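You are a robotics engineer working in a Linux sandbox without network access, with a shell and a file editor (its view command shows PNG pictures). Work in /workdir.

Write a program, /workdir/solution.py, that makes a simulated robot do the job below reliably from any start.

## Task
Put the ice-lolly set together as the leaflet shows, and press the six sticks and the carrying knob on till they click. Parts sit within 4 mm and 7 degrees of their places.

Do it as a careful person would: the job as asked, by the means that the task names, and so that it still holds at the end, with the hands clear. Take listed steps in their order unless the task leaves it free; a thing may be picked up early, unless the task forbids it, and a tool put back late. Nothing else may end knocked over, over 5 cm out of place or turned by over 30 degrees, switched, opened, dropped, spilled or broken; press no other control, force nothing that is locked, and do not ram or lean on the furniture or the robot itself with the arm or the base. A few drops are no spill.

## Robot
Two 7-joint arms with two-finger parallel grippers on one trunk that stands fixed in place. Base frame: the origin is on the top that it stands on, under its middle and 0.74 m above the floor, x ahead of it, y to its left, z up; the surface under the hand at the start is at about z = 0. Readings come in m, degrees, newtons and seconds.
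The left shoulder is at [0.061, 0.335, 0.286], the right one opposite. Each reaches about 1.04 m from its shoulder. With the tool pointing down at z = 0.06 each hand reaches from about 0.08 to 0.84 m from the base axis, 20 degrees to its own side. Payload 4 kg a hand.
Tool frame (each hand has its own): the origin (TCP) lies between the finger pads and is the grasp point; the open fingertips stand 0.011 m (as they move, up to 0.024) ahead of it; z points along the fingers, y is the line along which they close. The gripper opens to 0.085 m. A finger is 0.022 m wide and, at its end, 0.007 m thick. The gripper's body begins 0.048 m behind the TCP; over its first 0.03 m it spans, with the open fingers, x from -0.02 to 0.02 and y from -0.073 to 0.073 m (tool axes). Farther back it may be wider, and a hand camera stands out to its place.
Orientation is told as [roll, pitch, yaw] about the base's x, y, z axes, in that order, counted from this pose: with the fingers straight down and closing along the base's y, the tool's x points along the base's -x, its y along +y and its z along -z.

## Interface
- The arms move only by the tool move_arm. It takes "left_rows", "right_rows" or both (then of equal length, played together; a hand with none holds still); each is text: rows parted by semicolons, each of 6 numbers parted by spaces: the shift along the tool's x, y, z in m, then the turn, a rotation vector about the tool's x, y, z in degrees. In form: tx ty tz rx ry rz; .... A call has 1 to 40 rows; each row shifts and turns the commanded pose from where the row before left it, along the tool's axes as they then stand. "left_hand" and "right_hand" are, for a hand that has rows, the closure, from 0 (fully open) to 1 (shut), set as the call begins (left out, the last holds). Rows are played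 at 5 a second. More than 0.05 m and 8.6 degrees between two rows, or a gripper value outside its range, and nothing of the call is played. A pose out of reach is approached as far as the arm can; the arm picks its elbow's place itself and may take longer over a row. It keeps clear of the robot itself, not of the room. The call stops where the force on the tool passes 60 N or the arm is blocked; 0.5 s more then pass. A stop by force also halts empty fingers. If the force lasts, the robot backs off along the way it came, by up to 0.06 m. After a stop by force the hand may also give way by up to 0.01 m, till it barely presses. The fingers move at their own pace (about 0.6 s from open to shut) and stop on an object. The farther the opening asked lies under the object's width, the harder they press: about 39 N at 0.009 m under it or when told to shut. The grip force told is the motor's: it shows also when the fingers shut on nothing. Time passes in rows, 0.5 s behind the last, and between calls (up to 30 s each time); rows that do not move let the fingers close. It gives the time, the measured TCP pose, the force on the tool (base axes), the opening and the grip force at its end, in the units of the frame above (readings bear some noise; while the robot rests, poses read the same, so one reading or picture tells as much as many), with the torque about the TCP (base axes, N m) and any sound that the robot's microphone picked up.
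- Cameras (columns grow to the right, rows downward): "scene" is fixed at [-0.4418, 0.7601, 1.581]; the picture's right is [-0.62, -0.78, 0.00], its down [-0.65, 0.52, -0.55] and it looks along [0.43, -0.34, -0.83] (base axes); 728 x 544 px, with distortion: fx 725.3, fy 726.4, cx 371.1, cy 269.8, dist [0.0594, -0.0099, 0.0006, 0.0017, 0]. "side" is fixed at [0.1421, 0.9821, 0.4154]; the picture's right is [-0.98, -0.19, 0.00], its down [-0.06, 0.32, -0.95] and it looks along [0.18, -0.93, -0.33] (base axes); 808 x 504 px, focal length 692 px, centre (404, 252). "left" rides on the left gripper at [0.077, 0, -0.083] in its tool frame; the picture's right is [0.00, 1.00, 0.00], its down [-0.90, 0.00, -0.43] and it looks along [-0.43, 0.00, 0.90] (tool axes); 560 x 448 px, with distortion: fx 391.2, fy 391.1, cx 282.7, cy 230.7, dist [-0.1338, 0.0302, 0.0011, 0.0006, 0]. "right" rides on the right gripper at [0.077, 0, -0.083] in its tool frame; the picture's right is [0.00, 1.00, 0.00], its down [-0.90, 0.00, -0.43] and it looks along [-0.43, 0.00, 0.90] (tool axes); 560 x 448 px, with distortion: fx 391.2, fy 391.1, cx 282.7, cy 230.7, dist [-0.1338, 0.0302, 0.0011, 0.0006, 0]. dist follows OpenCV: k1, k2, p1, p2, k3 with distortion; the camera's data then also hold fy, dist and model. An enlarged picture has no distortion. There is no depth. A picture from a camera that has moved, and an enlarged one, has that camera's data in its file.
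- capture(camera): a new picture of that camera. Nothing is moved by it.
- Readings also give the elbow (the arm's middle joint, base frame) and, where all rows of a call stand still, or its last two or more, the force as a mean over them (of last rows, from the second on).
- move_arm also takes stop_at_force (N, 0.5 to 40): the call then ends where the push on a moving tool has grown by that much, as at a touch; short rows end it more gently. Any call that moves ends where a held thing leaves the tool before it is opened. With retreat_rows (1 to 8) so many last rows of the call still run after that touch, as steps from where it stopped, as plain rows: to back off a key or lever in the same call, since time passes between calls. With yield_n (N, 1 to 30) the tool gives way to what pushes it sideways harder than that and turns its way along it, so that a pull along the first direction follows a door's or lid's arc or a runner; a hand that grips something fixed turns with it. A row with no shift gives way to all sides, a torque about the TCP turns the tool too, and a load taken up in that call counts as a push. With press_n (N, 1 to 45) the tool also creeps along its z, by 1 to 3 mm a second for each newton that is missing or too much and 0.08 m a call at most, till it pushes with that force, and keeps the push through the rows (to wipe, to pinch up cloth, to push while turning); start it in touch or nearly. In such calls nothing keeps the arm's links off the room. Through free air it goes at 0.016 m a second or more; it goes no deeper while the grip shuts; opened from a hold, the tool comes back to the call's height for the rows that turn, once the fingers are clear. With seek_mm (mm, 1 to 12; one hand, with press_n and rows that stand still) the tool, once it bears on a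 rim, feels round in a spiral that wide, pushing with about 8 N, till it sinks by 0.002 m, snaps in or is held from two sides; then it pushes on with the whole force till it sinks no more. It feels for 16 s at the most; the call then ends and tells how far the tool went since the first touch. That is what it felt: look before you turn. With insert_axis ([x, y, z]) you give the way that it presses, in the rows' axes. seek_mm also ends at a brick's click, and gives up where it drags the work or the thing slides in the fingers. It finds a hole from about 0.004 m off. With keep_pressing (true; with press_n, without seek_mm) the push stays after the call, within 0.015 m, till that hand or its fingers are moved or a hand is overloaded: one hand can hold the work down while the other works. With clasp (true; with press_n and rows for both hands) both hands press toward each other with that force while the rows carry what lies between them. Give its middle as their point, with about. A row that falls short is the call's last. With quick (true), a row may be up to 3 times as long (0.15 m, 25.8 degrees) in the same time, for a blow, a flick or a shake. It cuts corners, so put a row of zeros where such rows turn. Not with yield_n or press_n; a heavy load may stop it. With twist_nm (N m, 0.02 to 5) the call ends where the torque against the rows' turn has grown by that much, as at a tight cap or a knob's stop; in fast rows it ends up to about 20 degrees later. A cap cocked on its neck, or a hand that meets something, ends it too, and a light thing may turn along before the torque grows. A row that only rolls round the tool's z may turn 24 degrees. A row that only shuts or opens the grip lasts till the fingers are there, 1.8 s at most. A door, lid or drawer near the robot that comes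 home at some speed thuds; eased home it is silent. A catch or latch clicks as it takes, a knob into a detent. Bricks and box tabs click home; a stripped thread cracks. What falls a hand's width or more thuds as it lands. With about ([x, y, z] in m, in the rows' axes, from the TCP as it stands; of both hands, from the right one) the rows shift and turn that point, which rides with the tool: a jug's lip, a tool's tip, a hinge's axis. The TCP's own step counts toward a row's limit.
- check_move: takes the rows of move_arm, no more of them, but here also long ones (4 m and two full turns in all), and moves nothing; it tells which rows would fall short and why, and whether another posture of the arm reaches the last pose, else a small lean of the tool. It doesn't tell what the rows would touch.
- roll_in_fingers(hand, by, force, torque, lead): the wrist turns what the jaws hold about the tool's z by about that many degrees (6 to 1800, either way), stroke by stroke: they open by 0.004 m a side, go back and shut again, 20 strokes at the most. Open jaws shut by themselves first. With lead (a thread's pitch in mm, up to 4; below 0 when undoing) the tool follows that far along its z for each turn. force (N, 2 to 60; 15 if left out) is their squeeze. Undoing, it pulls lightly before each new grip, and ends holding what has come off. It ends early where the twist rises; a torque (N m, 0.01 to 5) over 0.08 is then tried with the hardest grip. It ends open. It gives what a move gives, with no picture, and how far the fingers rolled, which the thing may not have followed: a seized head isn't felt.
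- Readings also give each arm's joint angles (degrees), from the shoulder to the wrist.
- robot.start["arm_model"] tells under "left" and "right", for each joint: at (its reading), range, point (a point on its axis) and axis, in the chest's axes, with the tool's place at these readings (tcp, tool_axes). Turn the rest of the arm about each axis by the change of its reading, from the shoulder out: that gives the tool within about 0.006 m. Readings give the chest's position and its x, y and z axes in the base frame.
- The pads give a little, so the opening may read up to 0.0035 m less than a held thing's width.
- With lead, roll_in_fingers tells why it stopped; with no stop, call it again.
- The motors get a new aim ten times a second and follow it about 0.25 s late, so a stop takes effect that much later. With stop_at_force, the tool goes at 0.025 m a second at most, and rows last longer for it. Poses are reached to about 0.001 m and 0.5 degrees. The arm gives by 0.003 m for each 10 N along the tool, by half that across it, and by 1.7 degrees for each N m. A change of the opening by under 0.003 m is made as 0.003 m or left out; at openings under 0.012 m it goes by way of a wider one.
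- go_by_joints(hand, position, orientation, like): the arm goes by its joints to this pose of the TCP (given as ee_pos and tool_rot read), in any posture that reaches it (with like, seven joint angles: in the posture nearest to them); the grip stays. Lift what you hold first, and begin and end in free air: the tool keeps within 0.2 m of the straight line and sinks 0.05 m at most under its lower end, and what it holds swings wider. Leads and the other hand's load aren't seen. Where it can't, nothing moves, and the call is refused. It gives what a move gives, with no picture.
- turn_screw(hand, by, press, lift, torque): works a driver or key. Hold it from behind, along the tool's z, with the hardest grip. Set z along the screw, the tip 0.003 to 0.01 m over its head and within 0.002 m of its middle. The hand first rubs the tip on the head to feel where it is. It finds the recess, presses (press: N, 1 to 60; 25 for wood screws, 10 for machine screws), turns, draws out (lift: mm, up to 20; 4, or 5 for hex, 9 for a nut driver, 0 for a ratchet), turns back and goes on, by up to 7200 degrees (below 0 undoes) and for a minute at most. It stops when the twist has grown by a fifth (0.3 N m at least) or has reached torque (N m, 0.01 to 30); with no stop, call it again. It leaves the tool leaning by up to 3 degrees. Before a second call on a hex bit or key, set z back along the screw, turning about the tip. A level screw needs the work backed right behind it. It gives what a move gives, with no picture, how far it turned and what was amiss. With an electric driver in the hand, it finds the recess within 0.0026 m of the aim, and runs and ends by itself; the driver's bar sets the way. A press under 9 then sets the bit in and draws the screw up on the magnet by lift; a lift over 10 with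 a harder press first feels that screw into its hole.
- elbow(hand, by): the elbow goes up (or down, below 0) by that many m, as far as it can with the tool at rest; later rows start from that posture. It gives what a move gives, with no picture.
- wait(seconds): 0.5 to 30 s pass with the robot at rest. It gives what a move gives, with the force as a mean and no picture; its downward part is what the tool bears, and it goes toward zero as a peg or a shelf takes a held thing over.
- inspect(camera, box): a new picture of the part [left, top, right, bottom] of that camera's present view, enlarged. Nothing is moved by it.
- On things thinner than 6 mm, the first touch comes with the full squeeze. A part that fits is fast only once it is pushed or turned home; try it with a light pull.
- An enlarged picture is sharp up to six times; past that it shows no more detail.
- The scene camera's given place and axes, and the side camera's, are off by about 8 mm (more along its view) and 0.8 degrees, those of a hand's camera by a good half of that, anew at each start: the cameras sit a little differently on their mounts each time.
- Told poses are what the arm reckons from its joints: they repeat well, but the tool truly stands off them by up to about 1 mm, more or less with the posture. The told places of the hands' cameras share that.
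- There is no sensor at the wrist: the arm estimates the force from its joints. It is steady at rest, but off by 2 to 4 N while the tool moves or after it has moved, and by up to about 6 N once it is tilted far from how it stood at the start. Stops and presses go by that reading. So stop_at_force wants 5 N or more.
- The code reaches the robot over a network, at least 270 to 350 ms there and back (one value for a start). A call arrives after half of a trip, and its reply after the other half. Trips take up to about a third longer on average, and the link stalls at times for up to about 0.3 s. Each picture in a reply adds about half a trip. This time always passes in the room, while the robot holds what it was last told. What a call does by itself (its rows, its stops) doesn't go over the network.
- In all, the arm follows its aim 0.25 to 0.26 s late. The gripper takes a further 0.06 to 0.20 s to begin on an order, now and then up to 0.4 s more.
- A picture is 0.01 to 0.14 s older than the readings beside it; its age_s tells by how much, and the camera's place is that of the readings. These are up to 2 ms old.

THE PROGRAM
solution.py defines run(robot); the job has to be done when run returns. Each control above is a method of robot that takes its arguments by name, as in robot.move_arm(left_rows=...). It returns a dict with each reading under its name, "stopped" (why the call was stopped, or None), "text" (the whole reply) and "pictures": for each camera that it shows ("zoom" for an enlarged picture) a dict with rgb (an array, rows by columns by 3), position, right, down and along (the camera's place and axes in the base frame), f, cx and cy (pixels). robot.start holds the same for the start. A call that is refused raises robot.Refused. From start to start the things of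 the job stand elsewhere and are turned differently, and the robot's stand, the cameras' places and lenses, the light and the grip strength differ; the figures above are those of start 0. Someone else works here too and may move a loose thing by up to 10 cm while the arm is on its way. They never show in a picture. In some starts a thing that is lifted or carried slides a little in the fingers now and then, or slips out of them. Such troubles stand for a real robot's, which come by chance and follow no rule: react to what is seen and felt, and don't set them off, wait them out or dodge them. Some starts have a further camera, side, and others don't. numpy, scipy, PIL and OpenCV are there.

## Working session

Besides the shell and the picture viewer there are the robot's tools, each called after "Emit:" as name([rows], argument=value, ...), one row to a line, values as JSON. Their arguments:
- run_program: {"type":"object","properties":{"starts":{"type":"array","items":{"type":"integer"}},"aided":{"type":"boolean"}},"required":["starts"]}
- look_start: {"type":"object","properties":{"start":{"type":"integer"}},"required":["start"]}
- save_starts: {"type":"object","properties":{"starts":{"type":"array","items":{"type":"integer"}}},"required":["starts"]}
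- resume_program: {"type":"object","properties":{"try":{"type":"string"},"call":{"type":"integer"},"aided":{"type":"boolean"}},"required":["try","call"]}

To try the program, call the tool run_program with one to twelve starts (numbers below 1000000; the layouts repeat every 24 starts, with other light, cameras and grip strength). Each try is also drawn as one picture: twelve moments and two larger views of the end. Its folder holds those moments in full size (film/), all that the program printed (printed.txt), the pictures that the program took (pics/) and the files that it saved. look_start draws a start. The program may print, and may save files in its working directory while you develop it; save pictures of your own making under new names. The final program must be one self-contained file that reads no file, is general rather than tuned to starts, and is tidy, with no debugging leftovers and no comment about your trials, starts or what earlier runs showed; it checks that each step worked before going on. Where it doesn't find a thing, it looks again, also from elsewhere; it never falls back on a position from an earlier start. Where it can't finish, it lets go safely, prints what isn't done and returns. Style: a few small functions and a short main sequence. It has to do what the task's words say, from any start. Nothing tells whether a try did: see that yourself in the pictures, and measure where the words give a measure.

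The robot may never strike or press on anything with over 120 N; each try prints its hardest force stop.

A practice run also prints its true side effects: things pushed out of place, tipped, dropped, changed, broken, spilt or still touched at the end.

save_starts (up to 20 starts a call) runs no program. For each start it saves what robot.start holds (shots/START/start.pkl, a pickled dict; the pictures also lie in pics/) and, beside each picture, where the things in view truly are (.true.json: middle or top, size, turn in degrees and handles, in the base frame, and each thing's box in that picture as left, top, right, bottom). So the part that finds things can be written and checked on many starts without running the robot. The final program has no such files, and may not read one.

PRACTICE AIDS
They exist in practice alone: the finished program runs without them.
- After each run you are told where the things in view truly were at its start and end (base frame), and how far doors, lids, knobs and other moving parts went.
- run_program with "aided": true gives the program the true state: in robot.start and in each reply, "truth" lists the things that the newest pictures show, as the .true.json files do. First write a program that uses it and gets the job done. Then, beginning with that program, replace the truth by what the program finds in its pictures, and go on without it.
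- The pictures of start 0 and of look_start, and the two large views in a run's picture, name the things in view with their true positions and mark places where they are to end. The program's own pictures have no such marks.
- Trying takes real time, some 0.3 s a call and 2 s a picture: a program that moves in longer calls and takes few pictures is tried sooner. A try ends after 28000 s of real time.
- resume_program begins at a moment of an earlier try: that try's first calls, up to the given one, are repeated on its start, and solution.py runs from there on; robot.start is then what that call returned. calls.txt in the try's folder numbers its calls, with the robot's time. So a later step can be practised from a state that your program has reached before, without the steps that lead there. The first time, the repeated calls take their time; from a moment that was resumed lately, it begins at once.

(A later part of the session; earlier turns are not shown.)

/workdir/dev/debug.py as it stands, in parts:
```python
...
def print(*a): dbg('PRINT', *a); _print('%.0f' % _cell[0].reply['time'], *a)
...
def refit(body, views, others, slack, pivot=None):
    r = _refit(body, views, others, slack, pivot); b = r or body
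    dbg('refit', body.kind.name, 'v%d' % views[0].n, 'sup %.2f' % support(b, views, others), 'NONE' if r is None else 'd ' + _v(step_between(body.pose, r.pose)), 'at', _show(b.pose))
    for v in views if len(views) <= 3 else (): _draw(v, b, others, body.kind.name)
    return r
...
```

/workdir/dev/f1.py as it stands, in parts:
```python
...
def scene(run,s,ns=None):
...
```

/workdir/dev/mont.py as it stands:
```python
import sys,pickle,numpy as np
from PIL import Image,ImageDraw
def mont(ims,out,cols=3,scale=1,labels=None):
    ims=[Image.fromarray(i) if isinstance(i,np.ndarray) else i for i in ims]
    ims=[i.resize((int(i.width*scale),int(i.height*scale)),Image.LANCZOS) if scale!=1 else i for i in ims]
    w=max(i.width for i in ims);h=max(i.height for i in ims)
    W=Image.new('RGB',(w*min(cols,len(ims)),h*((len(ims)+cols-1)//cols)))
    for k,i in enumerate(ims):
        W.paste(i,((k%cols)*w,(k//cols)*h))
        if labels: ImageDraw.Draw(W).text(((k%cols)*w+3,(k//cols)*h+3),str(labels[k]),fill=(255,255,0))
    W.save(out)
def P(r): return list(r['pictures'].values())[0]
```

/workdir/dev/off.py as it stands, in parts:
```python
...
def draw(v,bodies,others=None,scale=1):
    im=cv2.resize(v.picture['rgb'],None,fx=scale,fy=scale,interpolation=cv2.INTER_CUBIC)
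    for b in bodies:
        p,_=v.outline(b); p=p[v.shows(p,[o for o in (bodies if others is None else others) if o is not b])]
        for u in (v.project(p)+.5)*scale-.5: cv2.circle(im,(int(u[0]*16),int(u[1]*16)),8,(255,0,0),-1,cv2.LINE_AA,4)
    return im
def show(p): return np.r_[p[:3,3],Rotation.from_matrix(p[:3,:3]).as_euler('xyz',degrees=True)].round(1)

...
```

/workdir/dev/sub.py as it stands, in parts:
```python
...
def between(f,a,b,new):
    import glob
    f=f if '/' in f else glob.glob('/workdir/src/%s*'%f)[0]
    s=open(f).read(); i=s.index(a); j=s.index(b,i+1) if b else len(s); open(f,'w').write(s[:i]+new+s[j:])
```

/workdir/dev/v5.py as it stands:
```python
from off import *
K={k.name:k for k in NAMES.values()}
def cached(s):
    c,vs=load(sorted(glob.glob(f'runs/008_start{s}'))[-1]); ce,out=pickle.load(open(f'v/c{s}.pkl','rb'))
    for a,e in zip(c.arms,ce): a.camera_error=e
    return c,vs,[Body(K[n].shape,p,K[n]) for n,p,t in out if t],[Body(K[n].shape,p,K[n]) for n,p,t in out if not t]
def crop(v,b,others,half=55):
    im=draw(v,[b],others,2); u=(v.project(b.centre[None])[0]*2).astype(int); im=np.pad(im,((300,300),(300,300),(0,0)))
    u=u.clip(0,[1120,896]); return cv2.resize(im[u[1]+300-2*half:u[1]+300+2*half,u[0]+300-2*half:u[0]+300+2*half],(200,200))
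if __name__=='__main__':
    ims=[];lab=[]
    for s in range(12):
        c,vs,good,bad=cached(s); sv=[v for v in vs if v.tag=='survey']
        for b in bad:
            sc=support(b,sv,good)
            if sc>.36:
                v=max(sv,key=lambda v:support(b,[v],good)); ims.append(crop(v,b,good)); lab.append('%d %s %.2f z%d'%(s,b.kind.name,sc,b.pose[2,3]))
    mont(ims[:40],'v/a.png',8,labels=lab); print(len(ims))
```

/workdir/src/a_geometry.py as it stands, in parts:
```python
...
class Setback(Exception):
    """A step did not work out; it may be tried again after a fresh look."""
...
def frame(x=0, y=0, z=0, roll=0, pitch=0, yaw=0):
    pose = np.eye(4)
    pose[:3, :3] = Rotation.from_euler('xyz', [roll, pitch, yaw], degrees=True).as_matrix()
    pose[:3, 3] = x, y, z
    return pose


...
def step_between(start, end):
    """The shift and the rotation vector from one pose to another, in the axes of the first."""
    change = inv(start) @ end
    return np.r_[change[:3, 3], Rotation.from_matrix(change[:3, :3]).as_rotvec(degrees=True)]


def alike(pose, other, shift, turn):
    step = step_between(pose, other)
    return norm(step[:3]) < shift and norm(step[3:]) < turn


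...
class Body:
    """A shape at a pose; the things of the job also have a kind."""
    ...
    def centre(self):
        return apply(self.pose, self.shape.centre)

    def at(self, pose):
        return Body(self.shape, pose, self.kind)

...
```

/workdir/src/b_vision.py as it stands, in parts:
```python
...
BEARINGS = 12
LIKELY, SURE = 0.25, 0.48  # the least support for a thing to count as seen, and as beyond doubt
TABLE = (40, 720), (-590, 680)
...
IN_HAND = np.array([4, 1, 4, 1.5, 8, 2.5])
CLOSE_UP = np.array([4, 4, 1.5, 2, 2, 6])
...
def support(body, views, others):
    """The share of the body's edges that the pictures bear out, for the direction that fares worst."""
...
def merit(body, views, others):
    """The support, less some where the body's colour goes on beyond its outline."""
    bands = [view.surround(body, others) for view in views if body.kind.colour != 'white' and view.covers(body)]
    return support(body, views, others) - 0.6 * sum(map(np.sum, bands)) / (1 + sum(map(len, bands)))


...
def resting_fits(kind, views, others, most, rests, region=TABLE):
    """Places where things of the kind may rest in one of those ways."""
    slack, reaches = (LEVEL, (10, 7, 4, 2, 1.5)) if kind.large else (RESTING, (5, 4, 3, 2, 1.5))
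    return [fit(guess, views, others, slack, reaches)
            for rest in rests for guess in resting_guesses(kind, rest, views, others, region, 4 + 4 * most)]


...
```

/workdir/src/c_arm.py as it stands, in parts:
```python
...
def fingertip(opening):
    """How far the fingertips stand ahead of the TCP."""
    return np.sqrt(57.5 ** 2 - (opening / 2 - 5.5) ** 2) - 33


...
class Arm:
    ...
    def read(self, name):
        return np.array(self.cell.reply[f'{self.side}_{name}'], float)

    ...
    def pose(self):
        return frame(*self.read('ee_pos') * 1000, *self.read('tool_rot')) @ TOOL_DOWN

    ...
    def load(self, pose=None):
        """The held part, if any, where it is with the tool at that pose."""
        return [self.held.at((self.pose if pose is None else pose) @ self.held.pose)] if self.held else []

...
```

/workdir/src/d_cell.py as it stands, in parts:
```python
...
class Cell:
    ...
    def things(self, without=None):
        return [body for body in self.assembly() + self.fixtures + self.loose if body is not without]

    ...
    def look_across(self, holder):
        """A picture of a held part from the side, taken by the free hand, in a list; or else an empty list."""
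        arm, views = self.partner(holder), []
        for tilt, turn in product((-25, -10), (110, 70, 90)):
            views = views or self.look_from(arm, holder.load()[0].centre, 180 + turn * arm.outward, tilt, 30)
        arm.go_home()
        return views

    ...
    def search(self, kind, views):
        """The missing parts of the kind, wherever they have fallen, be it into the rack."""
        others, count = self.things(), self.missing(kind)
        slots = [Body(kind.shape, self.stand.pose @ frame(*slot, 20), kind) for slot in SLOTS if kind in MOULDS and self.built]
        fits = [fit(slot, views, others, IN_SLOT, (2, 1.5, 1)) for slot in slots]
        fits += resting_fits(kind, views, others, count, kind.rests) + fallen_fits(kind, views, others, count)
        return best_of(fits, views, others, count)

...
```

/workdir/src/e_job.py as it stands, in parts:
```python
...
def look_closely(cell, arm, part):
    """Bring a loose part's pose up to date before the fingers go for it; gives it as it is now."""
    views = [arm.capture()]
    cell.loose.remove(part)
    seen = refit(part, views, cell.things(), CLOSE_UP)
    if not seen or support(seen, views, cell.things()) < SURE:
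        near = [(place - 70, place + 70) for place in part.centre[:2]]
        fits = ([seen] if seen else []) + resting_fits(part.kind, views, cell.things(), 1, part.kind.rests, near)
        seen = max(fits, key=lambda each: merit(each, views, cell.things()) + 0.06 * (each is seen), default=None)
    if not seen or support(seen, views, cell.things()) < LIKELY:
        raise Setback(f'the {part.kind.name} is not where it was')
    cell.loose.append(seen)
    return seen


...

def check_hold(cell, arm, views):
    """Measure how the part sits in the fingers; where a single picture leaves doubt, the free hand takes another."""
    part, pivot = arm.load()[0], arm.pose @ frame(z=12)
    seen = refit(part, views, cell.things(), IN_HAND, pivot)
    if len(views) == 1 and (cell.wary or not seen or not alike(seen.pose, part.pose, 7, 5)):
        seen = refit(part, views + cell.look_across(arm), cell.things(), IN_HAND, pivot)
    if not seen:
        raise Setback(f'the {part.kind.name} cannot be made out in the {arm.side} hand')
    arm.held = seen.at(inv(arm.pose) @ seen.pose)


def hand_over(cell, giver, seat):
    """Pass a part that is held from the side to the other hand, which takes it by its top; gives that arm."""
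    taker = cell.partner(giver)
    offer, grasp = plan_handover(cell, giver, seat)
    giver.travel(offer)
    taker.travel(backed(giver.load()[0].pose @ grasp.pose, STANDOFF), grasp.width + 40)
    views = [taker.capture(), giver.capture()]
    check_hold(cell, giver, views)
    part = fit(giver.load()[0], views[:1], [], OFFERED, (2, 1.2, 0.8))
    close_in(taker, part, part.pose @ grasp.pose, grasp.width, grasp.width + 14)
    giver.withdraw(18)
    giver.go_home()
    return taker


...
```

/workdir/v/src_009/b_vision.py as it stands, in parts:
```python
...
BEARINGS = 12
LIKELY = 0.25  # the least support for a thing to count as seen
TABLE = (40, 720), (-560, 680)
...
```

Emit:
run_program(starts=[49,66,67,70])

```text
start 49: the program ran to its end; ended at 934 s after 468 calls; force stops 0; side effects: none; picture: runs/017_start49/film.png
truly, at the start (base frame, m): lolly stand middle [0.285, 0.07, 0.049], turned -90.0 degrees; lolly rack middle [0.187, 0.378, 0.037], turned -88.0 degrees; pink lolly mould middle [0.126, 0.193, 0.043], turned 151.0 degrees; pink lolly mould middle [0.324, 0.265, 0.051], turned -90.0 degrees; pink lolly mould middle [0.142, 0.1, 0.043], turned -13.0 degrees; yellow lolly mould middle [0.514, 0.331, 0.043], turned -115.0 degrees; yellow lolly mould middle [0.406, 0.164, 0.043], turned 37.0 degrees; yellow lolly mould middle [0.374, 0.493, 0.043], turned 115.0 degrees; white lolly stick middle [0.325, -0.2, 0.055], turned -90.0 degrees; white lolly stick middle [0.145, -0.094, 0.015], turned -86.0 degrees; white lolly stick middle [0.425, -0.363, 0.015], turned -173.0 degrees; green lolly stick middle [0.176, -0.018, 0.015], turned -120.0 degrees; green lolly stick middle [0.126, -0.165, 0.015], turned -176.0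 degrees; green lolly stick middle [0.205, -0.321, 0.015], turned 37.0 degrees; carrying knob middle [0.261, -0.125, 0.061], turned -90.0 degrees; leaflet middle [0.55, 0.07, 0.133], turned -90.0 degrees
truly, at the end (base frame, m): lolly stand middle [0.286, 0.071, 0.049], turned -90.0 degrees; lolly rack middle [0.287, 0.072, 0.104], turned -90.0 degrees; pink lolly mould middle [0.247, 0.006, 0.064], turned -90.0 degrees; pink lolly mould middle [0.246, 0.072, 0.064], turned -89.0 degrees; pink lolly mould middle [0.247, 0.138, 0.064], turned -90.0 degrees; yellow lolly mould middle [0.328, 0.005, 0.064], turned 89.0 degrees; yellow lolly mould middle [0.328, 0.138, 0.064], turned -91.0 degrees; yellow lolly mould middle [0.328, 0.072, 0.064], turned 90.0 degrees; white lolly stick middle [0.247, 0.006, 0.1], turned -90.0 degrees; white lolly stick middle [0.247, 0.139, 0.1], turned 89.0 degrees; white lolly stick middle [0.247, 0.071, 0.1], turned 91.0 degrees; green lolly stick middle [0.328, 0.005, 0.101], turned 90.0 degrees; green lolly stick middle [0.328, 0.072, 0.101], turned 90.0 degrees; green lolly stick middle [0.328, 0.139, 0.101], turned 89.0 degrees; carrying knob middle [0.287, 0.072, 0.142], turned -77.0 degrees; leaflet middle [0.546, 0.298, 0.833], turned -90.0 degrees
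934 The set is put together.
real 1225

start 66: the program ran to its end; ended at 1087 s after 523 calls; force stops 0; side effects: none; picture: runs/017_start66/film.png
truly, at the start (base frame, m): lolly stand middle [0.341, 0.094, 0.049], turned -85.0 degrees; lolly rack middle [0.216, 0.417, 0.037], turned -78.0 degrees; pink lolly mould middle [0.356, 0.475, 0.051], turned -93.0 degrees; pink lolly mould middle [0.378, 0.601, 0.043], turned -153.0 degrees; pink lolly mould middle [0.465, 0.157, 0.043], turned 106.0 degrees; yellow lolly mould middle [0.461, 0.22, 0.043], turned 1.0 degrees; yellow lolly mould middle [0.559, 0.463, 0.043], turned 29.0 degrees; yellow lolly mould middle [0.561, 0.385, 0.043], turned -65.0 degrees; white lolly stick middle [0.36, -0.176, 0.055], turned -97.0 degrees; white lolly stick middle [0.198, 0.07, 0.015], turned -161.0 degrees; white lolly stick middle [0.352, -0.343, 0.015], turned 14.0 degrees; green lolly stick middle [0.18, -0.262, 0.015], turned -42.0 degrees; green lolly stick middle [0.565, -0.234, 0.015], turned 25.0 degrees; green lolly stick middle [0.496, -0.14, 0.015], turned 179.0 degrees; carrying knob middle [0.305, -0.095, 0.061], turned -97.0 degrees; mould block middle [0.384, 0.399, 0.018], turned -93.0 degrees
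truly, at the end (base frame, m): lolly stand middle [0.342, 0.093, 0.049], turned -85.0 degrees; lolly rack middle [0.343, 0.092, 0.104], turned -85.0 degrees; pink lolly mould middle [0.303, 0.089, 0.064], turned -86.0 degrees; pink lolly mould middle [0.309, 0.022, 0.064], turned 96.0 degrees; pink lolly mould middle [0.297, 0.155, 0.064], turned 95.0 degrees; yellow lolly mould middle [0.384, 0.096, 0.064], turned 95.0 degrees; yellow lolly mould middle [0.377, 0.162, 0.064], turned -86.0 degrees; yellow lolly mould middle [0.389, 0.03, 0.064], turned 96.0 degrees; white lolly stick middle [0.297, 0.156, 0.1], turned -84.0 degrees; white lolly stick middle [0.303, 0.088, 0.1], turned 94.0 degrees; white lolly stick middle [0.308, 0.023, 0.1], turned 96.0 degrees; green lolly stick middle [0.389, 0.031, 0.101], turned 95.0 degrees; green lolly stick middle [0.377, 0.163, 0.101], turned 95.0 degrees; green lolly stick middle [0.384, 0.095, 0.101], turned 95.0 degrees; carrying knob middle [0.343, 0.092, 0.142], turned -90.0 degrees; leaflet middle [0.596, 0.348, 0.833], turned -90.0 degrees
787 the white stick cannot be passed to the other hand as it is held
1087 The set is put together.
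real 1358

start 67: the program ran to its end; ended at 960 s after 488 calls; force stops 0; side effects: none; picture: runs/017_start67/film.png
truly, at the start (base frame, m): lolly stand middle [0.285, 0.07, 0.049], turned -90.0 degrees; lolly rack middle [0.192, 0.345, 0.037], turned -87.0 degrees; pink lolly mould middle [0.301, 0.533, 0.043], turned 57.0 degrees; pink lolly mould middle [0.399, 0.156, 0.043], turned -18.0 degrees; pink lolly mould middle [0.386, 0.34, 0.051], turned -90.0 degrees; yellow lolly mould middle [0.079, 0.115, 0.043], turned 155.0 degrees; yellow lolly mould middle [0.57, 0.347, 0.043], turned 135.0 degrees; yellow lolly mould middle [0.481, 0.322, 0.043], turned 4.0 degrees; white lolly stick middle [0.325, -0.2, 0.055], turned -90.0 degrees; white lolly stick middle [0.156, 0.08, 0.015], turned 0.0 degrees; white lolly stick middle [0.329, -0.403, 0.015], turned -47.0 degrees; green lolly stick middle [0.146, -0.032, 0.015], turned -151.0 degrees; green lolly stick middle [0.255, -0.26, 0.015], turned 141.0 degrees; green lolly stick middle [0.481, -0.228, 0.015], turned -86.0 degrees; carrying knob middle [0.261, -0.125, 0.061], turned -90.0 degrees; mould block middle [0.355, 0.34, 0.018], turned -90.0 degrees
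truly, at the end (base frame, m): lolly stand middle [0.286, 0.071, 0.049], turned -90.0 degrees; lolly rack middle [0.286, 0.071, 0.104], turned -90.0 degrees; pink lolly mould middle [0.247, 0.004, 0.064], turned -90.0 degrees; pink lolly mould middle [0.247, 0.136, 0.064], turned -90.0 degrees; pink lolly mould middle [0.246, 0.071, 0.064], turned -90.0 degrees; yellow lolly mould middle [0.325, 0.004, 0.064], turned 89.0 degrees; yellow lolly mould middle [0.325, 0.137, 0.064], turned -90.0 degrees; yellow lolly mould middle [0.325, 0.071, 0.064], turned 90.0 degrees; white lolly stick middle [0.247, 0.137, 0.1], turned -89.0 degrees; white lolly stick middle [0.247, 0.004, 0.1], turned 91.0 degrees; white lolly stick middle [0.246, 0.07, 0.1], turned 91.0 degrees; green lolly stick middle [0.325, 0.138, 0.101], turned 91.0 degrees; green lolly stick middle [0.325, 0.005, 0.101], turned 90.0 degrees; green lolly stick middle [0.325, 0.071, 0.101], turned 91.0 degrees; carrying knob middle [0.286, 0.071, 0.142], turned -91.0 degrees
960 The set is put together.
real 1241

start 70: the program ran to its end; ended at 1312 s after 630 calls; force stops 0; side effects: none; picture: runs/017_start70/film.png
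truly, at the start (base frame, m): lolly stand middle [0.335, 0.07, 0.049], turned -90.0 degrees; lolly rack middle [0.216, 0.361, 0.037], turned -85.0 degrees; pink lolly mould middle [0.374, 0.484, 0.043], turned 81.0 degrees; pink lolly mould middle [0.436, 0.142, 0.043], turned 76.0 degrees; pink lolly mould middle [0.453, -0.015, 0.043], turned -53.0 degrees; yellow lolly mould middle [0.563, 0.339, 0.043], turned -17.0 degrees; yellow lolly mould middle [0.517, 0.408, 0.043], turned -42.0 degrees; yellow lolly mould middle [0.417, 0.273, 0.051], turned -93.0 degrees; white lolly stick middle [0.375, -0.2, 0.055], turned -90.0 degrees; white lolly stick middle [0.605, -0.263, 0.015], turned -46.0 degrees; white lolly stick middle [0.311, -0.295, 0.015], turned -36.0 degrees; green lolly stick middle [0.554, -0.2, 0.015], turned 121.0 degrees; green lolly stick middle [0.131, -0.035, 0.015], turned 84.0 degrees; green lolly stick middle [0.218, -0.059, 0.015], turned -102.0 degrees; carrying knob middle [0.311, -0.125, 0.061], turned -90.0 degrees; mould block middle [0.391, 0.35, 0.018], turned -93.0 degrees
truly, at the end (base frame, m): lolly stand middle [0.338, 0.068, 0.049], turned -90.0 degrees; lolly rack middle [0.339, 0.067, 0.104], turned -90.0 degrees; pink lolly mould middle [0.3, 0.067, 0.064], turned 90.0 degrees; pink lolly mould middle [0.298, 0.0, 0.064], turned 89.0 degrees; pink lolly mould middle [0.299, 0.133, 0.064], turned -91.0 degrees; yellow lolly mould middle [0.38, 0.0, 0.064], turned -91.0 degrees; yellow lolly mould middle [0.38, 0.133, 0.064], turned -90.0 degrees; yellow lolly mould middle [0.38, 0.066, 0.064], turned -92.0 degrees; white lolly stick middle [0.299, 0.133, 0.1], turned -90.0 degrees; white lolly stick middle [0.3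, 0.067, 0.1], turned 90.0 degrees; white lolly stick middle [0.298, 0.002, 0.1], turned 89.0 degrees; green lolly stick middle [0.38, 0.0, 0.101], turned 90.0 degrees; green lolly stick middle [0.38, 0.135, 0.101], turned 90.0 degrees; green lolly stick middle [0.38, 0.067, 0.101], turned 89.0 degrees; carrying knob middle [0.339, 0.067, 0.142], turned -92.0 degrees; leaflet middle [0.596, 0.298, 0.833], turned -90.0 degrees
174 a part slipped out of the fingers
817 the green stick cannot be made out in the right hand
831 the green stick cannot be made out in the right hand
845 the green stick cannot be made out in the right hand
1132 the white stick has to be laid down in the open first
1312 The set is put together.
real 1796
```

```bash
cd /workdir; for r in runs/01[4567]*; do echo -n "$r: "; awk '/refit knob/{k=1} k&&/refit rack/{printf "%s ",$7}' $r/log.txt; echo; done; dev/L 17 70 770 880 200 | grep -v "go_by" | head -50
```

```text
runs/014_start24: 0.61 0.66 0.58 0.59 0.67 0.60 0.62 0.64 0.63 0.60 
runs/014_start25: 0.71 0.71 0.71 0.81 0.74 0.74 0.73 0.71 0.68 0.60 0.62 0.65 0.71 0.72 0.70 0.65 0.70 0.71 0.68 0.74 0.49 0.48 0.43 0.44 0.47 0.50 0.33 0.39 
runs/014_start26: 0.53 0.52 0.57 0.66 0.65 0.51 0.69 0.54 0.61 0.60 0.61 0.55 0.54 0.04 0.03 0.02 0.03 0.53 0.49 0.47 
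runs/014_start27: 0.63 0.54 0.02 0.03 0.02 0.05 0.01 0.08 0.09 0.05 
runs/014_start28: 0.72 0.73 0.46 0.43 0.52 0.06 0.03 0.08 0.52 0.51 0.47 0.48 0.60 0.60 0.43 0.41 0.55 0.43 0.41 0.54 0.43 0.44 
runs/014_start29: 0.57 0.49 0.54 0.55 0.48 0.55 0.54 0.51 0.54 0.55 
runs/014_start30: 0.62 0.70 0.44 0.44 0.49 0.56 0.64 0.46 0.45 0.53 0.35 0.46 0.50 0.56 0.50 0.63 0.36 0.42 0.60 0.66 0.61 0.72 0.66 0.61 0.54 0.68 0.58 0.69 
runs/014_start31: 
runs/014_start32: 0.75 0.75 0.75 0.76 0.61 0.67 0.68 0.70 0.64 0.62 0.61 0.65 0.70 0.72 0.69 0.71 0.70 0.73 0.49 0.51 0.48 0.66 0.66 0.36 0.41 0.51 0.57 0.42 0.05 0.54 0.03 0.00 0.40 0.46 0.45 0.43 0.45 0.41 0.43 0.45 0.43 
runs/014_start33: 0.40 0.10 0.07 0.03 0.04 0.42 
runs/014_start34: 0.71 0.74 0.72 0.66 0.63 0.63 0.66 0.72 0.78 0.66 0.74 0.78 0.64 0.70 0.71 0.68 0.71 0.79 
runs/014_start35: 0.47 0.52 0.48 0.37 0.38 0.47 
runs/015_start36: 0.55 0.54 0.61 0.64 0.28 0.36 0.52 0.58 0.62 0.51 0.59 0.32 0.42 0.43 0.48 0.55 0.63 0.44 0.47 
runs/015_start37: 0.47 0.50 0.64 0.64 0.37 0.43 0.54 0.58 0.45 0.59 0.32 0.41 0.59 0.66 0.59 0.45 0.54 0.54 0.54 
runs/015_start38: 0.56 0.54 0.56 0.52 0.36 0.44 0.52 0.61 0.57 0.58 0.62 0.34 0.42 0.56 0.66 0.55 0.55 0.66 0.59 0.61 
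runs/015_start39: 0.57 0.63 0.51 0.47 0.53 0.71 0.70 0.70 0.44 0.44 0.61 0.63 0.37 0.40 0.45 0.52 0.53 0.55 0.58 0.31 0.42 0.57 0.67 0.60 0.55 0.62 0.56 0.55 
runs/015_start40: 0.50 0.49 0.47 0.64 0.64 0.37 0.43 0.48 0.46 0.58 0.53 0.58 0.31 0.54 0.52 0.51 0.54 0.30 0.42 0.57 0.50 0.52 0.50 0.49 0.49 0.42 0.55 0.56 0.67 0.44 0.44 0.56 0.58 
runs/015_start41: 0.32 0.46 0.56 0.64 0.60 0.41 0.47 0.56 0.57 
runs/016_start42: 0.41 0.48 0.64 0.57 0.66 0.57 0.58 
runs/016_start43: 0.56 0.61 0.61 0.63 0.62 0.74 0.74 0.60 0.73 0.72 0.67 0.74 0.73 0.63 0.74 0.71 0.66 
runs/016_start44: 0.68 0.68 0.68 0.70 0.70 0.70 0.77 0.67 0.71 0.69 0.64 0.71 0.61 0.50 0.63 0.64 0.65 0.62 0.71 0.69 0.46 0.50 0.51 0.50 0.37 0.35 0.36 0.41 0.52 0.55 0.58 0.51 0.53 0.54 0.35 0.45 0.44 0.42 0.50 0.54 0.57 0.63 0.57 0.19 0.61 0.60 0.61 0.62 
runs/016_start45: 0.56 0.66 0.12 0.58 0.60 0.55 0.60 
runs/016_start46: 0.74 0.74 0.60 0.63 0.57 0.66 0.60 0.69 0.71 0.49 0.55 0.54 0.55 0.32 0.40 0.59 0.49 0.61 0.48 0.45 0.44 0.55 0.32 0.41 0.54 0.57 0.65 0.56 0.59 0.55 0.61 0.55 0.54 0.65 0.58 0.56 0.57 0.59 0.58 0.61 
runs/016_start47: 0.71 0.71 0.71 0.75 0.75 0.75 0.78 0.68 0.74 0.66 0.69 0.59 0.68 0.63 0.61 0.63 0.65 0.68 0.73 0.72 0.73 0.46 0.51 0.48 0.48 0.33 0.44 0.48 0.59 0.49 0.59 0.32 0.30 0.42 0.53 0.60 0.45 0.50 0.61 0.59 
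runs/017_start49: 0.58 0.58 
runs/017_start66: 0.61 0.57 
runs/017_start67: 0.64 0.58 
runs/017_start70: 0.74 0.74 0.74 0.77 0.77 0.77 0.70 0.65 0.64 0.70 0.65 0.64 0.60 0.62 0.63 0.64 0.59 0.72 0.73 0.48 0.48 0.57 0.57 0.37 0.45 0.46 0.60 0.41 0.62 0.33 0.45 0.37 0.44 0.45 0.43 0.47 0.58 0.58 
362   773  .  R 3  375.5 135.4 206.1 w9.9 F -0.2 -0.3 1.0 
363   773 refit green stick v363 sup 0.41 d -0.7 0.3 0.5 0.2 0.6 0.2 at 375.3 134.5 174.1 0.1 0.7 90.4
363   773 check_hold 0.3s -0.8 -0.3 32.0 -0.2 0.4 179.8
363   773 refit rack v363 sup 0.46 d -0.0 0.1 0.0 0.0 -0.0 -0.0 at 336.1 69.4 84.8 0.0 -0.0 -90.0
363   773 target 0.2s -0.1 -0.3 -0.0 0.0 -0.0 -0.1
364   775  .  R 1  375.9 135.7 204.1 w9.9 F -0.4 0.2 1.3 
365   779  .  R 2 force=9 376.2 136.9 142.0 w9.9 F -0.5 0.6 5.1 
366   782  .  R 12 ess_n=32 377.4 137.9 137.6 w9.9 F -4.7 -5.4 32.8 heard: snap
367   785  .  R 1 _hand=0.8 377.3 137.9 137.9 w17.7 F -0.6 -0.3 1.5 
368   786  .  R 2  376.7 135.8 154.3 w17.7 F -0.4 -0.2 -0.5 
369   787  .  R 2 _hand=0.38 376.0 136.3 204.0 w52.9 F 0.1 0.1 0.2 
370   787 refit rack v370 sup 0.60 d -0.5 -0.0 0.0 0.0 -0.0 0.2 at 336.1 69.9 84.9 0.0 -0.0 -89.9
370   787 refit green stick v370 sup 0.48 d -2.0 0.9 -0.4 -0.2 -0.4 -0.5 at 376.8 138.0 106.4 -0.2 -0.4 -90.4
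370   787 plan_picking 0.2s ('31', 'green stick', '558.3 -197.0 13.6 101.6 0.8 121.0', 'right', 9, 23, '521.0 -218.9 39.9 0.8 0.4 -149.0')
372   792  .  R 2 _hand=0.43 519.8 -218.5 124.4 w48.8 F -0.2 -0.2 0.9 
373   792 refit green stick v373 sup 0.54 d 0.1 -0.1 0.1 0.3 -0.2 -0.0 at 558.2 -196.9 13.4 101.9 0.9 120.8
374   795  .  R 2 _hand=0.72 520.1 -217.8 75.0 w23.7 F 0.2 0.5 1.8 
375   797  .  R 1 force=9 520.9 -218.6 40.9 w23.7 F -0.1 -0.1 1.3 
376   798  .  R 1 _hand=0.99 520.7 -218.4 40.9 w8.7 F 0.0 0.6 0.1 
377   800  .  R 5  520.7 -218.4 116.5 w8.7 F 1.1 0.8 -0.6 
377   800 plan_handover 0.1s ('249.1 -52.9 197.0 -71.5 50.6 -128.5', 9.4)
378   802  .  R 4  520.1 -218.9 225.9 w8.7 F 0.0 1.6 -0.7 
382   812  .  R 1  248.6 -53.0 196.6 w8.7 F 1.2 0.1 1.7 
384   817  .  L 1 _hand=0.42 279.8 65.7 309.5 w49.9 F 1.8 1.3 1.4 
386   817 refit green stick v385 sup 0.10 NONE at 249.5 -10.0 224.3 26.1 -37.0 -151.2
386   817 PRINT the green stick cannot be made out in the right hand
387   820  . wait R 1 conds=0.5 248.7 -53.0 196.4 w8.7 F 0.7 0.1 1.9 
389   824  .  L 1  329.1 330.1 594.4 w49.9 F 1.0 3.7 0.7 
389   824 plan_handover 0.1s ('249.1 -52.9 197.0 -71.5 50.6 -128.5', 9.4)
391   827  .  R 1  248.7 -52.8 196.5 w8.7 F 2.0 0.8 1.7 
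393   831  .  L 1 _hand=0.42 281.3 65.5 309.0 w49.9 F 2.0 0.8 1.0 
395   831 refit green stick v394 sup 0.08 NONE at 249.6 -9.9 224.5 26.0 -36.6 -151.5
395   831 PRINT the green stick cannot be made out in the right hand
396   834  . wait R 1 conds=0.5 248.7 -52.8 196.4 w8.7 F 1.8 0.5 1.8 
398   838  .  L 1  329.5 330.2 594.9 w49.9 F 1.1 3.1 0.1 
398   838 plan_handover 0.1s ('249.1 -52.9 197.0 -71.5 50.6 -128.5', 9.4)
400   840  .  R 1  249.0 -52.7 197.5 w8.7 F 1.5 -0.8 0.1 
402   845  .  L 1 _hand=0.42 281.6 65.7 310.4 w49.9 F 2.1 1.4 1.8 
404   845 refit green stick v403 sup 0.08 NONE at 250.2 -9.8 225.3 25.8 -37.0 -151.4
404   845 PRINT the green stick cannot be made out in the right hand
405   848  . wait R 1 conds=0.5 249.0 -52.7 197.3 w8.7 F 1.5 -0.6 0.1 
407   852  .  L 1  329.4 329.5 595.3 w49.9 F -1.0 3.3 0.0 
407   852 plan_putting_down 0.4s 504.3 -403.9 41.3 0.2 -0.3 134.7
408   855  .  R 3  249.1 -53.0 261.3 w8.7 F 2.0 0.0 -0.1 
413   869  .  R 7  503.0 -402.9 76.0 w9.2 F -0.3 -0.1 1.6 
414   872  .  R 1 force=9 504.1 -403.2 42.9 w8.7 F -2.8 1.7 6.1 
415   873  .  R 1 _hand=0.73 504.8 -403.8 42.5 w22.8 F 0.2 0.0 1.5 
416   875  .  R 3  505.1 -403.7 110.6 w22.8 F 0.2 0.6 -0.2 
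416   875 plan_picking 0.2s ('12', 'green stick', '534.7 -434.7 13.7 102.0 0.0 45.0', 'right', 48.5, 62.5, '536.1 -436.1 25.7 -0.0 0.0 -45.0')
417   876  .  R 1  505.1 -403.7 126.8 w22.8 F -0.3 -0.7 0.7 
```

```bash
cd /workdir; cat dev/mo.py; python3 dev/mo.py 17:70:373 17:70:385 17:70:386; ls runs/017_start70/o38*
```

```text
import sys,glob,cv2
sys.path.insert(0,'/workdir/dev')
from mont import mont
# mo.py run:start:n ...
ims=[];lab=[]
for a in sys.argv[1:]:
    r,s,n=a.split(':')
    for f in sorted(glob.glob('/workdir/runs/%03d_start%s/o%03d_*.jpg'%(int(r),s,int(n))))[:2]:
        ims.append(cv2.imread(f)[...,::-1].copy()); lab.append(s+' '+f.split('/')[-1][:-4])
mont(ims,'/workdir/v/a.png',3 if len(ims)>4 else 2,labels=lab)
runs/017_start70/o385_green_stick.jpg
runs/017_start70/o386_green_stick.jpg
```

View /workdir/v/a.png

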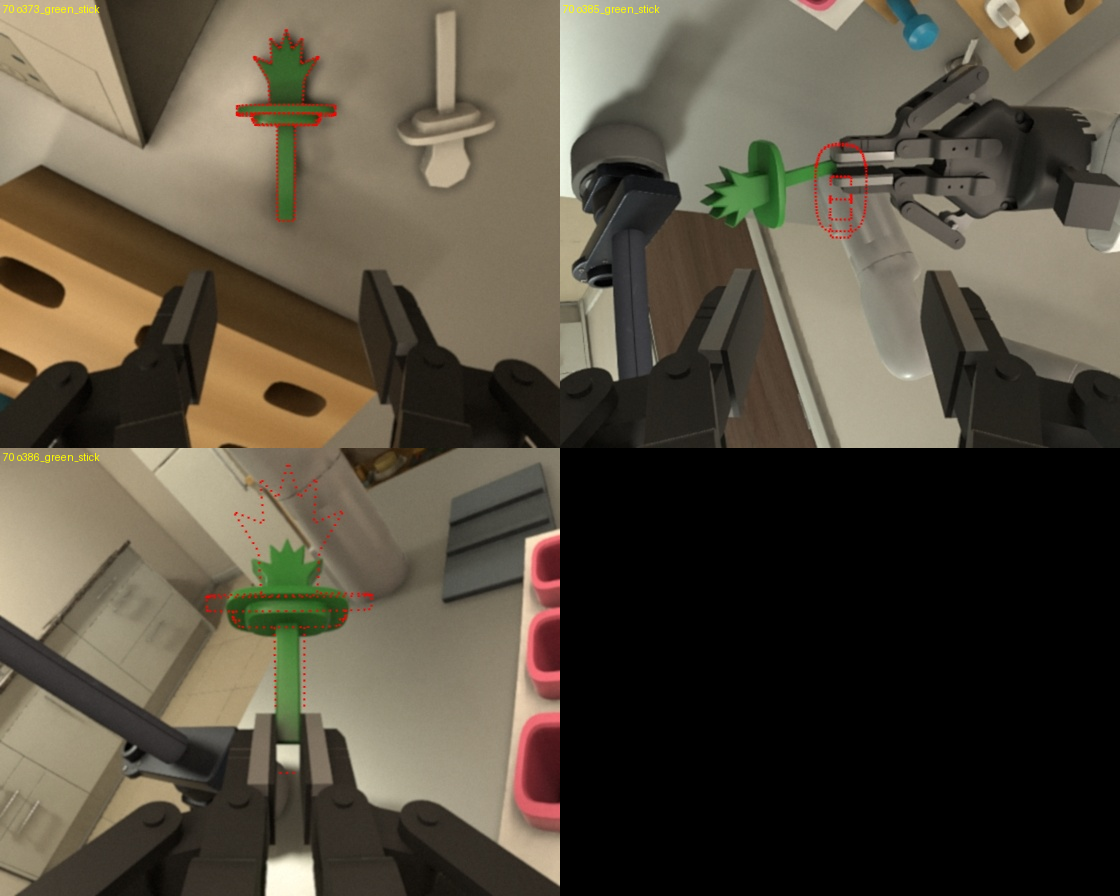

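```bash
cd /workdir; dev/L 17 66 765 860 200 | grep -v "go_by" | head -40;  dev/L 17 70 160 260 170 | grep -v "go_by" | head -30; grep -h "leant" runs/017*/log.txt | head; grep -h "PRINT" runs/01[456]*/log.txt | sed 's/.*PRINT //; s/left\|right/X/; s/green\|white\|pink\|yellow/C/' | sort | uniq -c | sort -rn
```

```text
365   766  .  R 2 force=9 387.4 32.4 143.4 w10.0 F -0.1 3.9 5.7 
366   769  .  R 12 ess_n=32 389.1 32.4 139.3 w10.4 F -2.6 -4.5 31.6 heard: snap
367   771  .  R 1 _hand=0.79 388.3 32.4 139.9 w18.0 F -0.2 1.4 1.4 
368   772  .  R 2  387.2 31.6 157.2 w18.0 F 0.5 2.2 1.0 
369   773  .  R 2 _hand=0.38 386.4 31.7 207.3 w52.9 F 0.0 1.7 1.0 
370   773 refit rack v370 sup 0.57 d -0.3 0.2 0.0 0.0 -0.0 0.0 at 342.0 93.1 84.3 0.0 0.0 -84.7
370   773 refit green stick v370 sup 0.44 d -1.5 0.3 0.6 0.2 0.4 0.1 at 388.1 32.5 106.9 0.2 0.4 -84.7
370   773 plan_picking 0.7s ('15', 'white stick', '195.4 78.3 14.1 80.9 -0.2 -170.3', 'right', 48.5, 62.5, '194.9 81.3 26.7 -0.2 -4.9 -80.3')
372   779  .  R 2 _hand=0 194.7 89.3 110.6 w84.8 F 0.6 1.8 2.0 
373   779 refit white stick v373 sup 0.49 d 0.6 -0.5 3.6 -0.5 7.0 1.5 at 194.2 81.8 14.1 80.4 -0.6 -163.2
374   781  .  R 2 _hand=0.27 192.9 87.7 62.6 w62.7 F -0.1 2.3 1.3 
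375   783  .  R 1 force=9 193.9 84.3 26.5 w62.7 F 0.7 3.0 1.9 
376   785  .  R 1 _hand=0.99 193.9 84.2 26.5 w48.8 F 0.5 3.0 2.0 
377   787  .  R 5  193.3 84.6 101.5 w48.8 F 0.8 2.4 2.3 
377   787 PRINT the white stick cannot be passed to the other hand as it is held
378   788  . wait R 1 conds=0.5 193.3 84.6 101.4 w48.8 F 0.7 2.0 2.1 
378   788 plan_putting_down 0.4s 569.7 -244.1 24.4 0.0 -25.7 90.2
379   791  .  R 4  193.0 84.2 210.8 w48.8 F -0.2 2.2 2.0 
383   802  .  R 6  569.2 -244.0 58.8 w48.8 F -0.8 1.6 1.3 
384   804  .  R 1 force=9 569.5 -242.0 30.7 w48.5 F 0.5 0.7 2.3 stopped in row 1 (right hand): the force on the tool changed by as much as was asked; the commanded pose now lies on the row's line, as 
385   805  .  R 1 _hand=0.27 569.4 -243.7 30.8 w63.2 F -0.4 1.8 3.4 
386   807  .  R 3  569.3 -274.7 94.2 w63.2 F -1.0 0.9 1.6 
386   807 plan_picking 0.5s ('7', 'white stick', '570.0 -237.3 13.7 102.0 0.0 0.0', 'right', 48.5, 62.5, '570.0 -239.3 25.7 0.0 0.0 -90.0')
387   809  .  R 2  570.4 -273.5 129.4 w63.2 F 0.1 1.3 1.2 
391   821  .  R 1 _hand=0 570.1 -239.9 110.8 w85.2 F 0.8 2.0 3.2 
392   821 refit white stick v392 sup 0.07 NONE at 570.0 -237.3 13.7 102.0 0.0 0.0
393   824  .  R 2 _hand=0.27 565.1 -231.5 58.8 w63.2 F 0.6 1.1 1.2 
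394   826  .  R 1 force=9 564.7 -231.3 23.4 w63.2 F 0.9 1.4 0.6 
395   828  .  R 1 _hand=0.99 564.7 -231.3 23.8 w48.8 F 0.4 1.9 1.3 
396   830  .  R 5  564.9 -231.0 99.3 w48.8 F -0.8 0.9 2.0 
396   830 plan_handover 0.1s ('258.0 -17.9 228.8 72.1 -51.1 51.1', 9.4)
397   832  .  R 4  564.0 -231.8 210.4 w48.8 F 1.2 1.6 0.5 
401   843  .  R 1  258.0 -18.1 229.4 w48.8 F 0.7 0.0 2.8 
403   848  .  L 1 _hand=0.42 281.3 65.0 310.6 w50.0 F -2.3 -0.7 -1.8 
405   848 refit white stick v404 sup 0.49 d 0.2 0.9 -1.1 0.4 -0.1 -1.1 at 250.2 -11.4 224.8 27.4 -36.5 -152.9
405   848 check_hold 0.5s 3.1 0.5 10.5 -102.6 1.1 -90.1
406   851  .  L 2 _hand=0.72 269.4 34.5 272.6 w24.0 F -2.6 -1.1 0.1 
407   854  .  L 1 force=9 260.1 11.0 247.7 w24.0 F -3.3 -1.2 1.8 
408   855  .  L 1 _hand=0.99 260.3 11.2 247.9 w10.0 F -3.3 -0.9 2.4 
409   857  .  R 1 _hand=0.22 258.0 -17.9 228.9 w67.2 F -0.5 1.7 1.7 
 71   167  .  L 1 _hand=0.31 253.1 364.2 134.3 w59.1 F 0.9 -0.7 0.0 
 72   167 refit rack v72 sup 0.78 d -0.3 -0.1 -0.2 0.0 -0.0 -0.0 at 216.6 360.8 17.8 0.0 -0.0 94.7
 73   169  .  L 2 _hand=0.6 235.3 362.4 85.7 w34.5 F 2.4 -1.8 1.5 
 74   171  .  L 1 force=9 223.7 360.6 53.5 w34.5 F 2.3 1.0 1.5 
 75   172  .  L 1 _hand=0.99 223.6 360.7 53.4 w20.0 F 2.1 0.9 1.5 
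 76   174 PRINT a part slipped out of the fingers
 77   176  . wait R 1 conds=0.5 329.0 -330.1 594.7 w85.1 F 0.9 -0.1 1.9 
 78   177  .  L 1  223.3 360.8 142.4 w0.0 F 1.9 0.0 -0.5 
 80   181  .  L 1  329.5 330.0 594.4 w0.0 F 2.8 1.6 -0.4 
 82   185  .  R 1 _hand=0 444.0 -290.7 278.6 w85.1 F 0.9 -0.2 1.4 
 85   189  .  R 1 _hand=0 257.8 -287.4 274.1 w85.1 F 0.6 0.2 0.9 
 89   195  .  R 1 _hand=0 213.2 -6.7 274.2 w85.1 F 1.5 -1.1 1.9 
 92   199  .  R 1 _hand=0 445.0 -42.5 279.4 w85.1 F 0.9 0.2 0.7 
 95   203  .  R 1  329.3 -330.1 594.6 w85.1 F 1.1 0.3 3.4 
 97   208  .  L 1 _hand=0 444.1 459.0 278.5 w85.1 F 1.3 1.5 0.2 
100   212  .  L 1 _hand=0 265.3 520.9 274.2 w85.1 F 2.7 0.4 -0.4 
104   219  .  L 1 _hand=0 229.8 225.7 273.8 w85.1 F 1.4 1.0 0.8 
107   223  .  L 1 _hand=0 442.7 211.7 278.6 w85.1 F 0.0 1.8 0.3 
108   223 refit stand v83 sup 0.57 d 0.4 -0.9 0.1 -0.0 -0.0 -0.1 at 334.4 69.4 0.1 -0.0 -0.0 -90.1
108   223 refit yellow mould v83 sup 0.64 d 0.2 -0.7 -1.5 -0.3 -0.3 0.3 at 517.5 407.9 -1.0 0.1 -0.2 137.0
108   223 refit yellow mould v83 sup 0.67 d -0.3 0.1 -0.2 -0.1 0.1 0.1 at 563.7 338.7 -0.8 0.1 0.2 163.1
108   223 refit yellow mould v83 sup 0.64 d -0.3 0.1 -3.3 -0.3 -0.0 0.8 at 416.9 275.4 4.0 0.2 -1.2 87.1
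108   223 refit pink mould v83 sup 0.64 d -0.2 0.4 -0.4 0.6 -0.1 1.2 at 435.7 140.7 -1.4 0.3 0.4 77.7
108   223 refit pink mould v83 sup 0.69 d 0.4 1.0 -0.1 0.8 -0.5 -0.4 at 374.0 483.5 -0.7 0.4 0.4 81.3
108   223 refit pink mould v83 sup 0.60 d 0.3 0.6 0.4 0.3 0.1 -0.3 at 452.9 -15.4 -0.8 -0.0 0.3 127.4
108   223 refit knob v83 sup 0.62 d 0.0 -1.4 -0.1 -1.0 -0.1 0.0 at 310.2 -126.4 30.1 -0.7 0.1 1.9
108   223 refit green stick v83 sup 0.45 d 0.3 0.4 0.0 -0.4 0.2 -0.4 at 558.3 -197.0 13.6 101.6 0.8 121.0
108   223 refit green stick v83 sup 0.51 d 0.3 -0.3 0.6 -0.3 -0.1 0.1 at 210.7 -58.8 12.8 101.8 0.1 -102.1
108   223 refit green stick v83 sup 0.46 d -0.2 0.6 -0.1 0.9 -0.4 -0.4 at 136.0 -36.7 12.7 103.1 0.7 83.8
108   223 refit white stick v83 sup 0.60 d -0.2 0.2 -0.3 0.0 -0.0 0.3 at 598.3 -268.5 14.6 103.6 -1.2 -45.9
     54 the X arm has no clear way
     46 injected drop
     40 the C mould is not where it was
     18 the X hand did not get hold of the C mould
     18 no C mould can be taken hold of
     15 no C stick can be taken hold of
     13 the rack is not where it was
     12 the C stick has to be laid down in the open first
     12 the C mould lies otherwise than it seemed
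     11 The set is put together.
      9 no C stick was found
      8 the X hand did not get hold of the C stick
      7 the C mould did not go home in its seat
      5 the C stick lies otherwise than it seemed
      5 the C stick did not go home in its seat
      5 Not done: C mould, pink mould, pink mould, pink mould, green stick, green stick, green stick, white stick, white stick, white stick, knob
      4 the C stick is not where it was
      3 go_by_joints was refused: it found no way there; nothing moved
      3 Not done: C stick, green stick, white stick, white stick, white stick, knob
      2 no C mould was found
      2 Not done: C mould, yellow mould, pink mould, pink mould, pink mould, green stick, green stick, green stick, white stick, white stick, white stick, knob
      1 the leaflet was not found
      1 the X arm was stopped: stopped in row 15 (right hand): the arm was blocked (upper arm on something outside); the commanded pose is now the measured one
      1 the C mould does not sit in its place
      1 the C mould cannot be set in as it is held
      1 Not done: C stick, white stick, white stick, white stick, knob
      1 Not done: C stick, knob
      1 Not done: C mould, pink mould, green stick, green stick, green stick, white stick, white stick, white stick, knob
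```

```bash
cd /workdir; python3 dev/mo.py 17:66:373 17:66:392; grep "best white" runs/017_start66/log.txt | cut -c1-260
```

```text
 68   136 best white stick v6 ['0.53 359.8 -177.3 62.0 -0.1 0.2 83.4', '0.53 352.3 -350.9 11.8 103.5 -1.1 14.7', '0.31 195.4 78.3 14.1 80.9 -0.2 -170.3']
```

View /workdir/v/a.png

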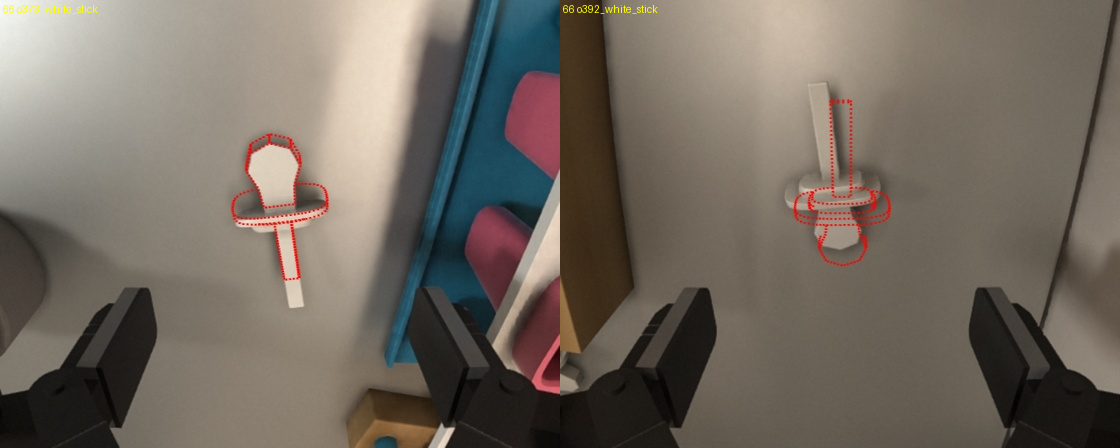

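```bash
cd /workdir; export OMP_NUM_THREADS=1 OPENBLAS_NUM_THREADS=1; python3 - <<'E'
import sys; sys.path.insert(0,'dev'); from sub import *
between('e_', "    seen = refit(part, views, cell.things(), CLOSE_UP)\n    if not seen or support", "    if not seen or support(seen, views, cell.things()) < LIKELY", """    expected, near = refit(part, views, cell.things(), CLOSE_UP), [(at - 70, at + 70) for at in part.centre[:2]]
    fits = filter(None, [expected] + resting_fits(part.kind, views, cell.things(), 1, part.kind.rests, near))
    seen = max(fits, key=lambda each: merit(each, views, cell.things()) + 0.06 * (each is expected), default=None)
""")
sub('b_vision', "LIKELY, SURE = 0.25, 0.48  # the least support for a thing to count as seen, and as beyond doubt", "LIKELY = 0.25  # the least support for a thing to count as seen")
between('e_', "def check_hold(", "def hand_over(", '''def swung_fit(part, views, others, arm):
    """The held part as it hangs after a wide swing between the fingertips, or None."""
    pivot = arm.pose @ frame(z=fingertip(arm.opening) - 4)
    fits = [refit(part.at(pivot @ frame(pitch=swing) @ inv(pivot) @ part.pose), views, others, IN_HAND, pivot)
            for swing in (-80, -55, -30, 30, 55, 80)]
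    return max(filter(None, fits), key=lambda each: merit(each, views, others), default=None)


def check_hold(cell, arm, views):
    """Measure how the part sits in the fingers; where a single picture leaves doubt, the free hand takes another."""
    part, pivot = arm.load()[0], arm.pose @ frame(z=12)
    seen = refit(part, views, cell.things(), IN_HAND, pivot)
    if len(views) == 1 and (cell.wary or not seen or not alike(seen.pose, part.pose, 7, 5)):
        views = views + cell.look_across(arm)
        seen = refit(part, views, cell.things(), IN_HAND, pivot)
    seen = seen or swung_fit(part, views, cell.things(), arm)
    if not seen:
        raise Setback(f'the {part.kind.name} cannot be made out in the {arm.side} hand')
    arm.held = seen.at(inv(arm.pose) @ seen.pose)
    if not alike(seen.pose, part.pose, 35, 20):
        raise Setback(f'the {part.kind.name} has swung round in the {arm.side} hand')


''')
E
grep -n SURE src/*; cat > dev/q1.py <<'E'
from f1 import *
import re
c,vs,T=scene(17,70,[385,386]); e=pickle.load(open('runs/017_start70/v386.pkl','rb')); arm=c.arms[0]
part=Body(K[e['held'][0][0]].shape,e['held'][0][1],K[e['held'][0][0]]); t=time.time()
r=swung_fit(part,vs,c.things(),arm); print(time.time()-t, r and (support(r,vs,c.things()),step_between(part.pose,r.pose), show(inv(arm.pose)@r.pose)))
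mont([draw(v,[r],c.things(),1) for v in vs],'v/a.png',2)
E
python3 dev/q1.py
cat > dev/q2.py <<'E'
from f1 import *
import re
n=0;ims=[];lab=[]
for d in sorted(glob.glob('runs/01[%s]_*'%sys.argv[1])):
    run,s=int(d[5:8]),int(d.split('start')[1]); L=open(d+'/log.txt').read().splitlines(); wait=None
    for l in L:
        m=re.search(r"plan_picking .*?s \('\d+', '(.*?)', '(.*?)'",l)
        if m: wait=m
        m=re.search(r"refit (.*) v(\d+) sup (\S+) (NONE|d)",l)
        if m and wait:
            if m[1]==wait[1]:
                c,vs,T=scene(run,s,[int(m[2])]); p=np.array(wait[2].split(),float); part=min(c.loose,key=lambda b:norm(b.pose[:3,3]-p[:3])); 
                c.loose.remove(part); o=c.things(); t=time.process_time()
                ex=refit(part,vs,o,CLOSE_UP); near=[(a-70,a+70) for a in part.centre[:2]]
                fits=[f for f in [ex]+resting_fits(part.kind,vs,o,1,part.kind.rests,near) if f]
                seen=max(fits,key=lambda e:merit(e,vs,o)+.06*(e is ex),default=None); n+=1
                if ex and seen is not ex and support(ex,vs,o)>=.48:
                    print(run,s,m[2],part.kind.name,'%.2f -> %.2f'%(merit(ex,vs,o),merit(seen,vs,o)),step_between(ex.pose,seen.pose).round(),'%.1fs'%(time.process_time()-t),flush=True)
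            wait=None
print(n)
E
(timeout 550 python3 dev/q2.py 57 > v/a.txt 2>&1 & timeout 550 python3 dev/q2.py 6 > v/b.txt 2>&1; wait); cat v/a.txt v/b.txt
```

```text
2.175218343734741 (np.float64(0.49267388247569627), array([ -0.05, -36.55,  -5.01,  39.45,  -0.48,   0.1 ]), array([ 31. ,  -0. ,  62.1, -38.8,   0.1, -89.9]))
17 66 373 white stick 0.49 -> 0.60 [ 0. -1. -7. 23.  2. -0.] 1.0s
17 67 156 yellow mould 0.56 -> 0.64 [-1. -1. -1. -1.  1. -0.] 0.7s
175
84
```

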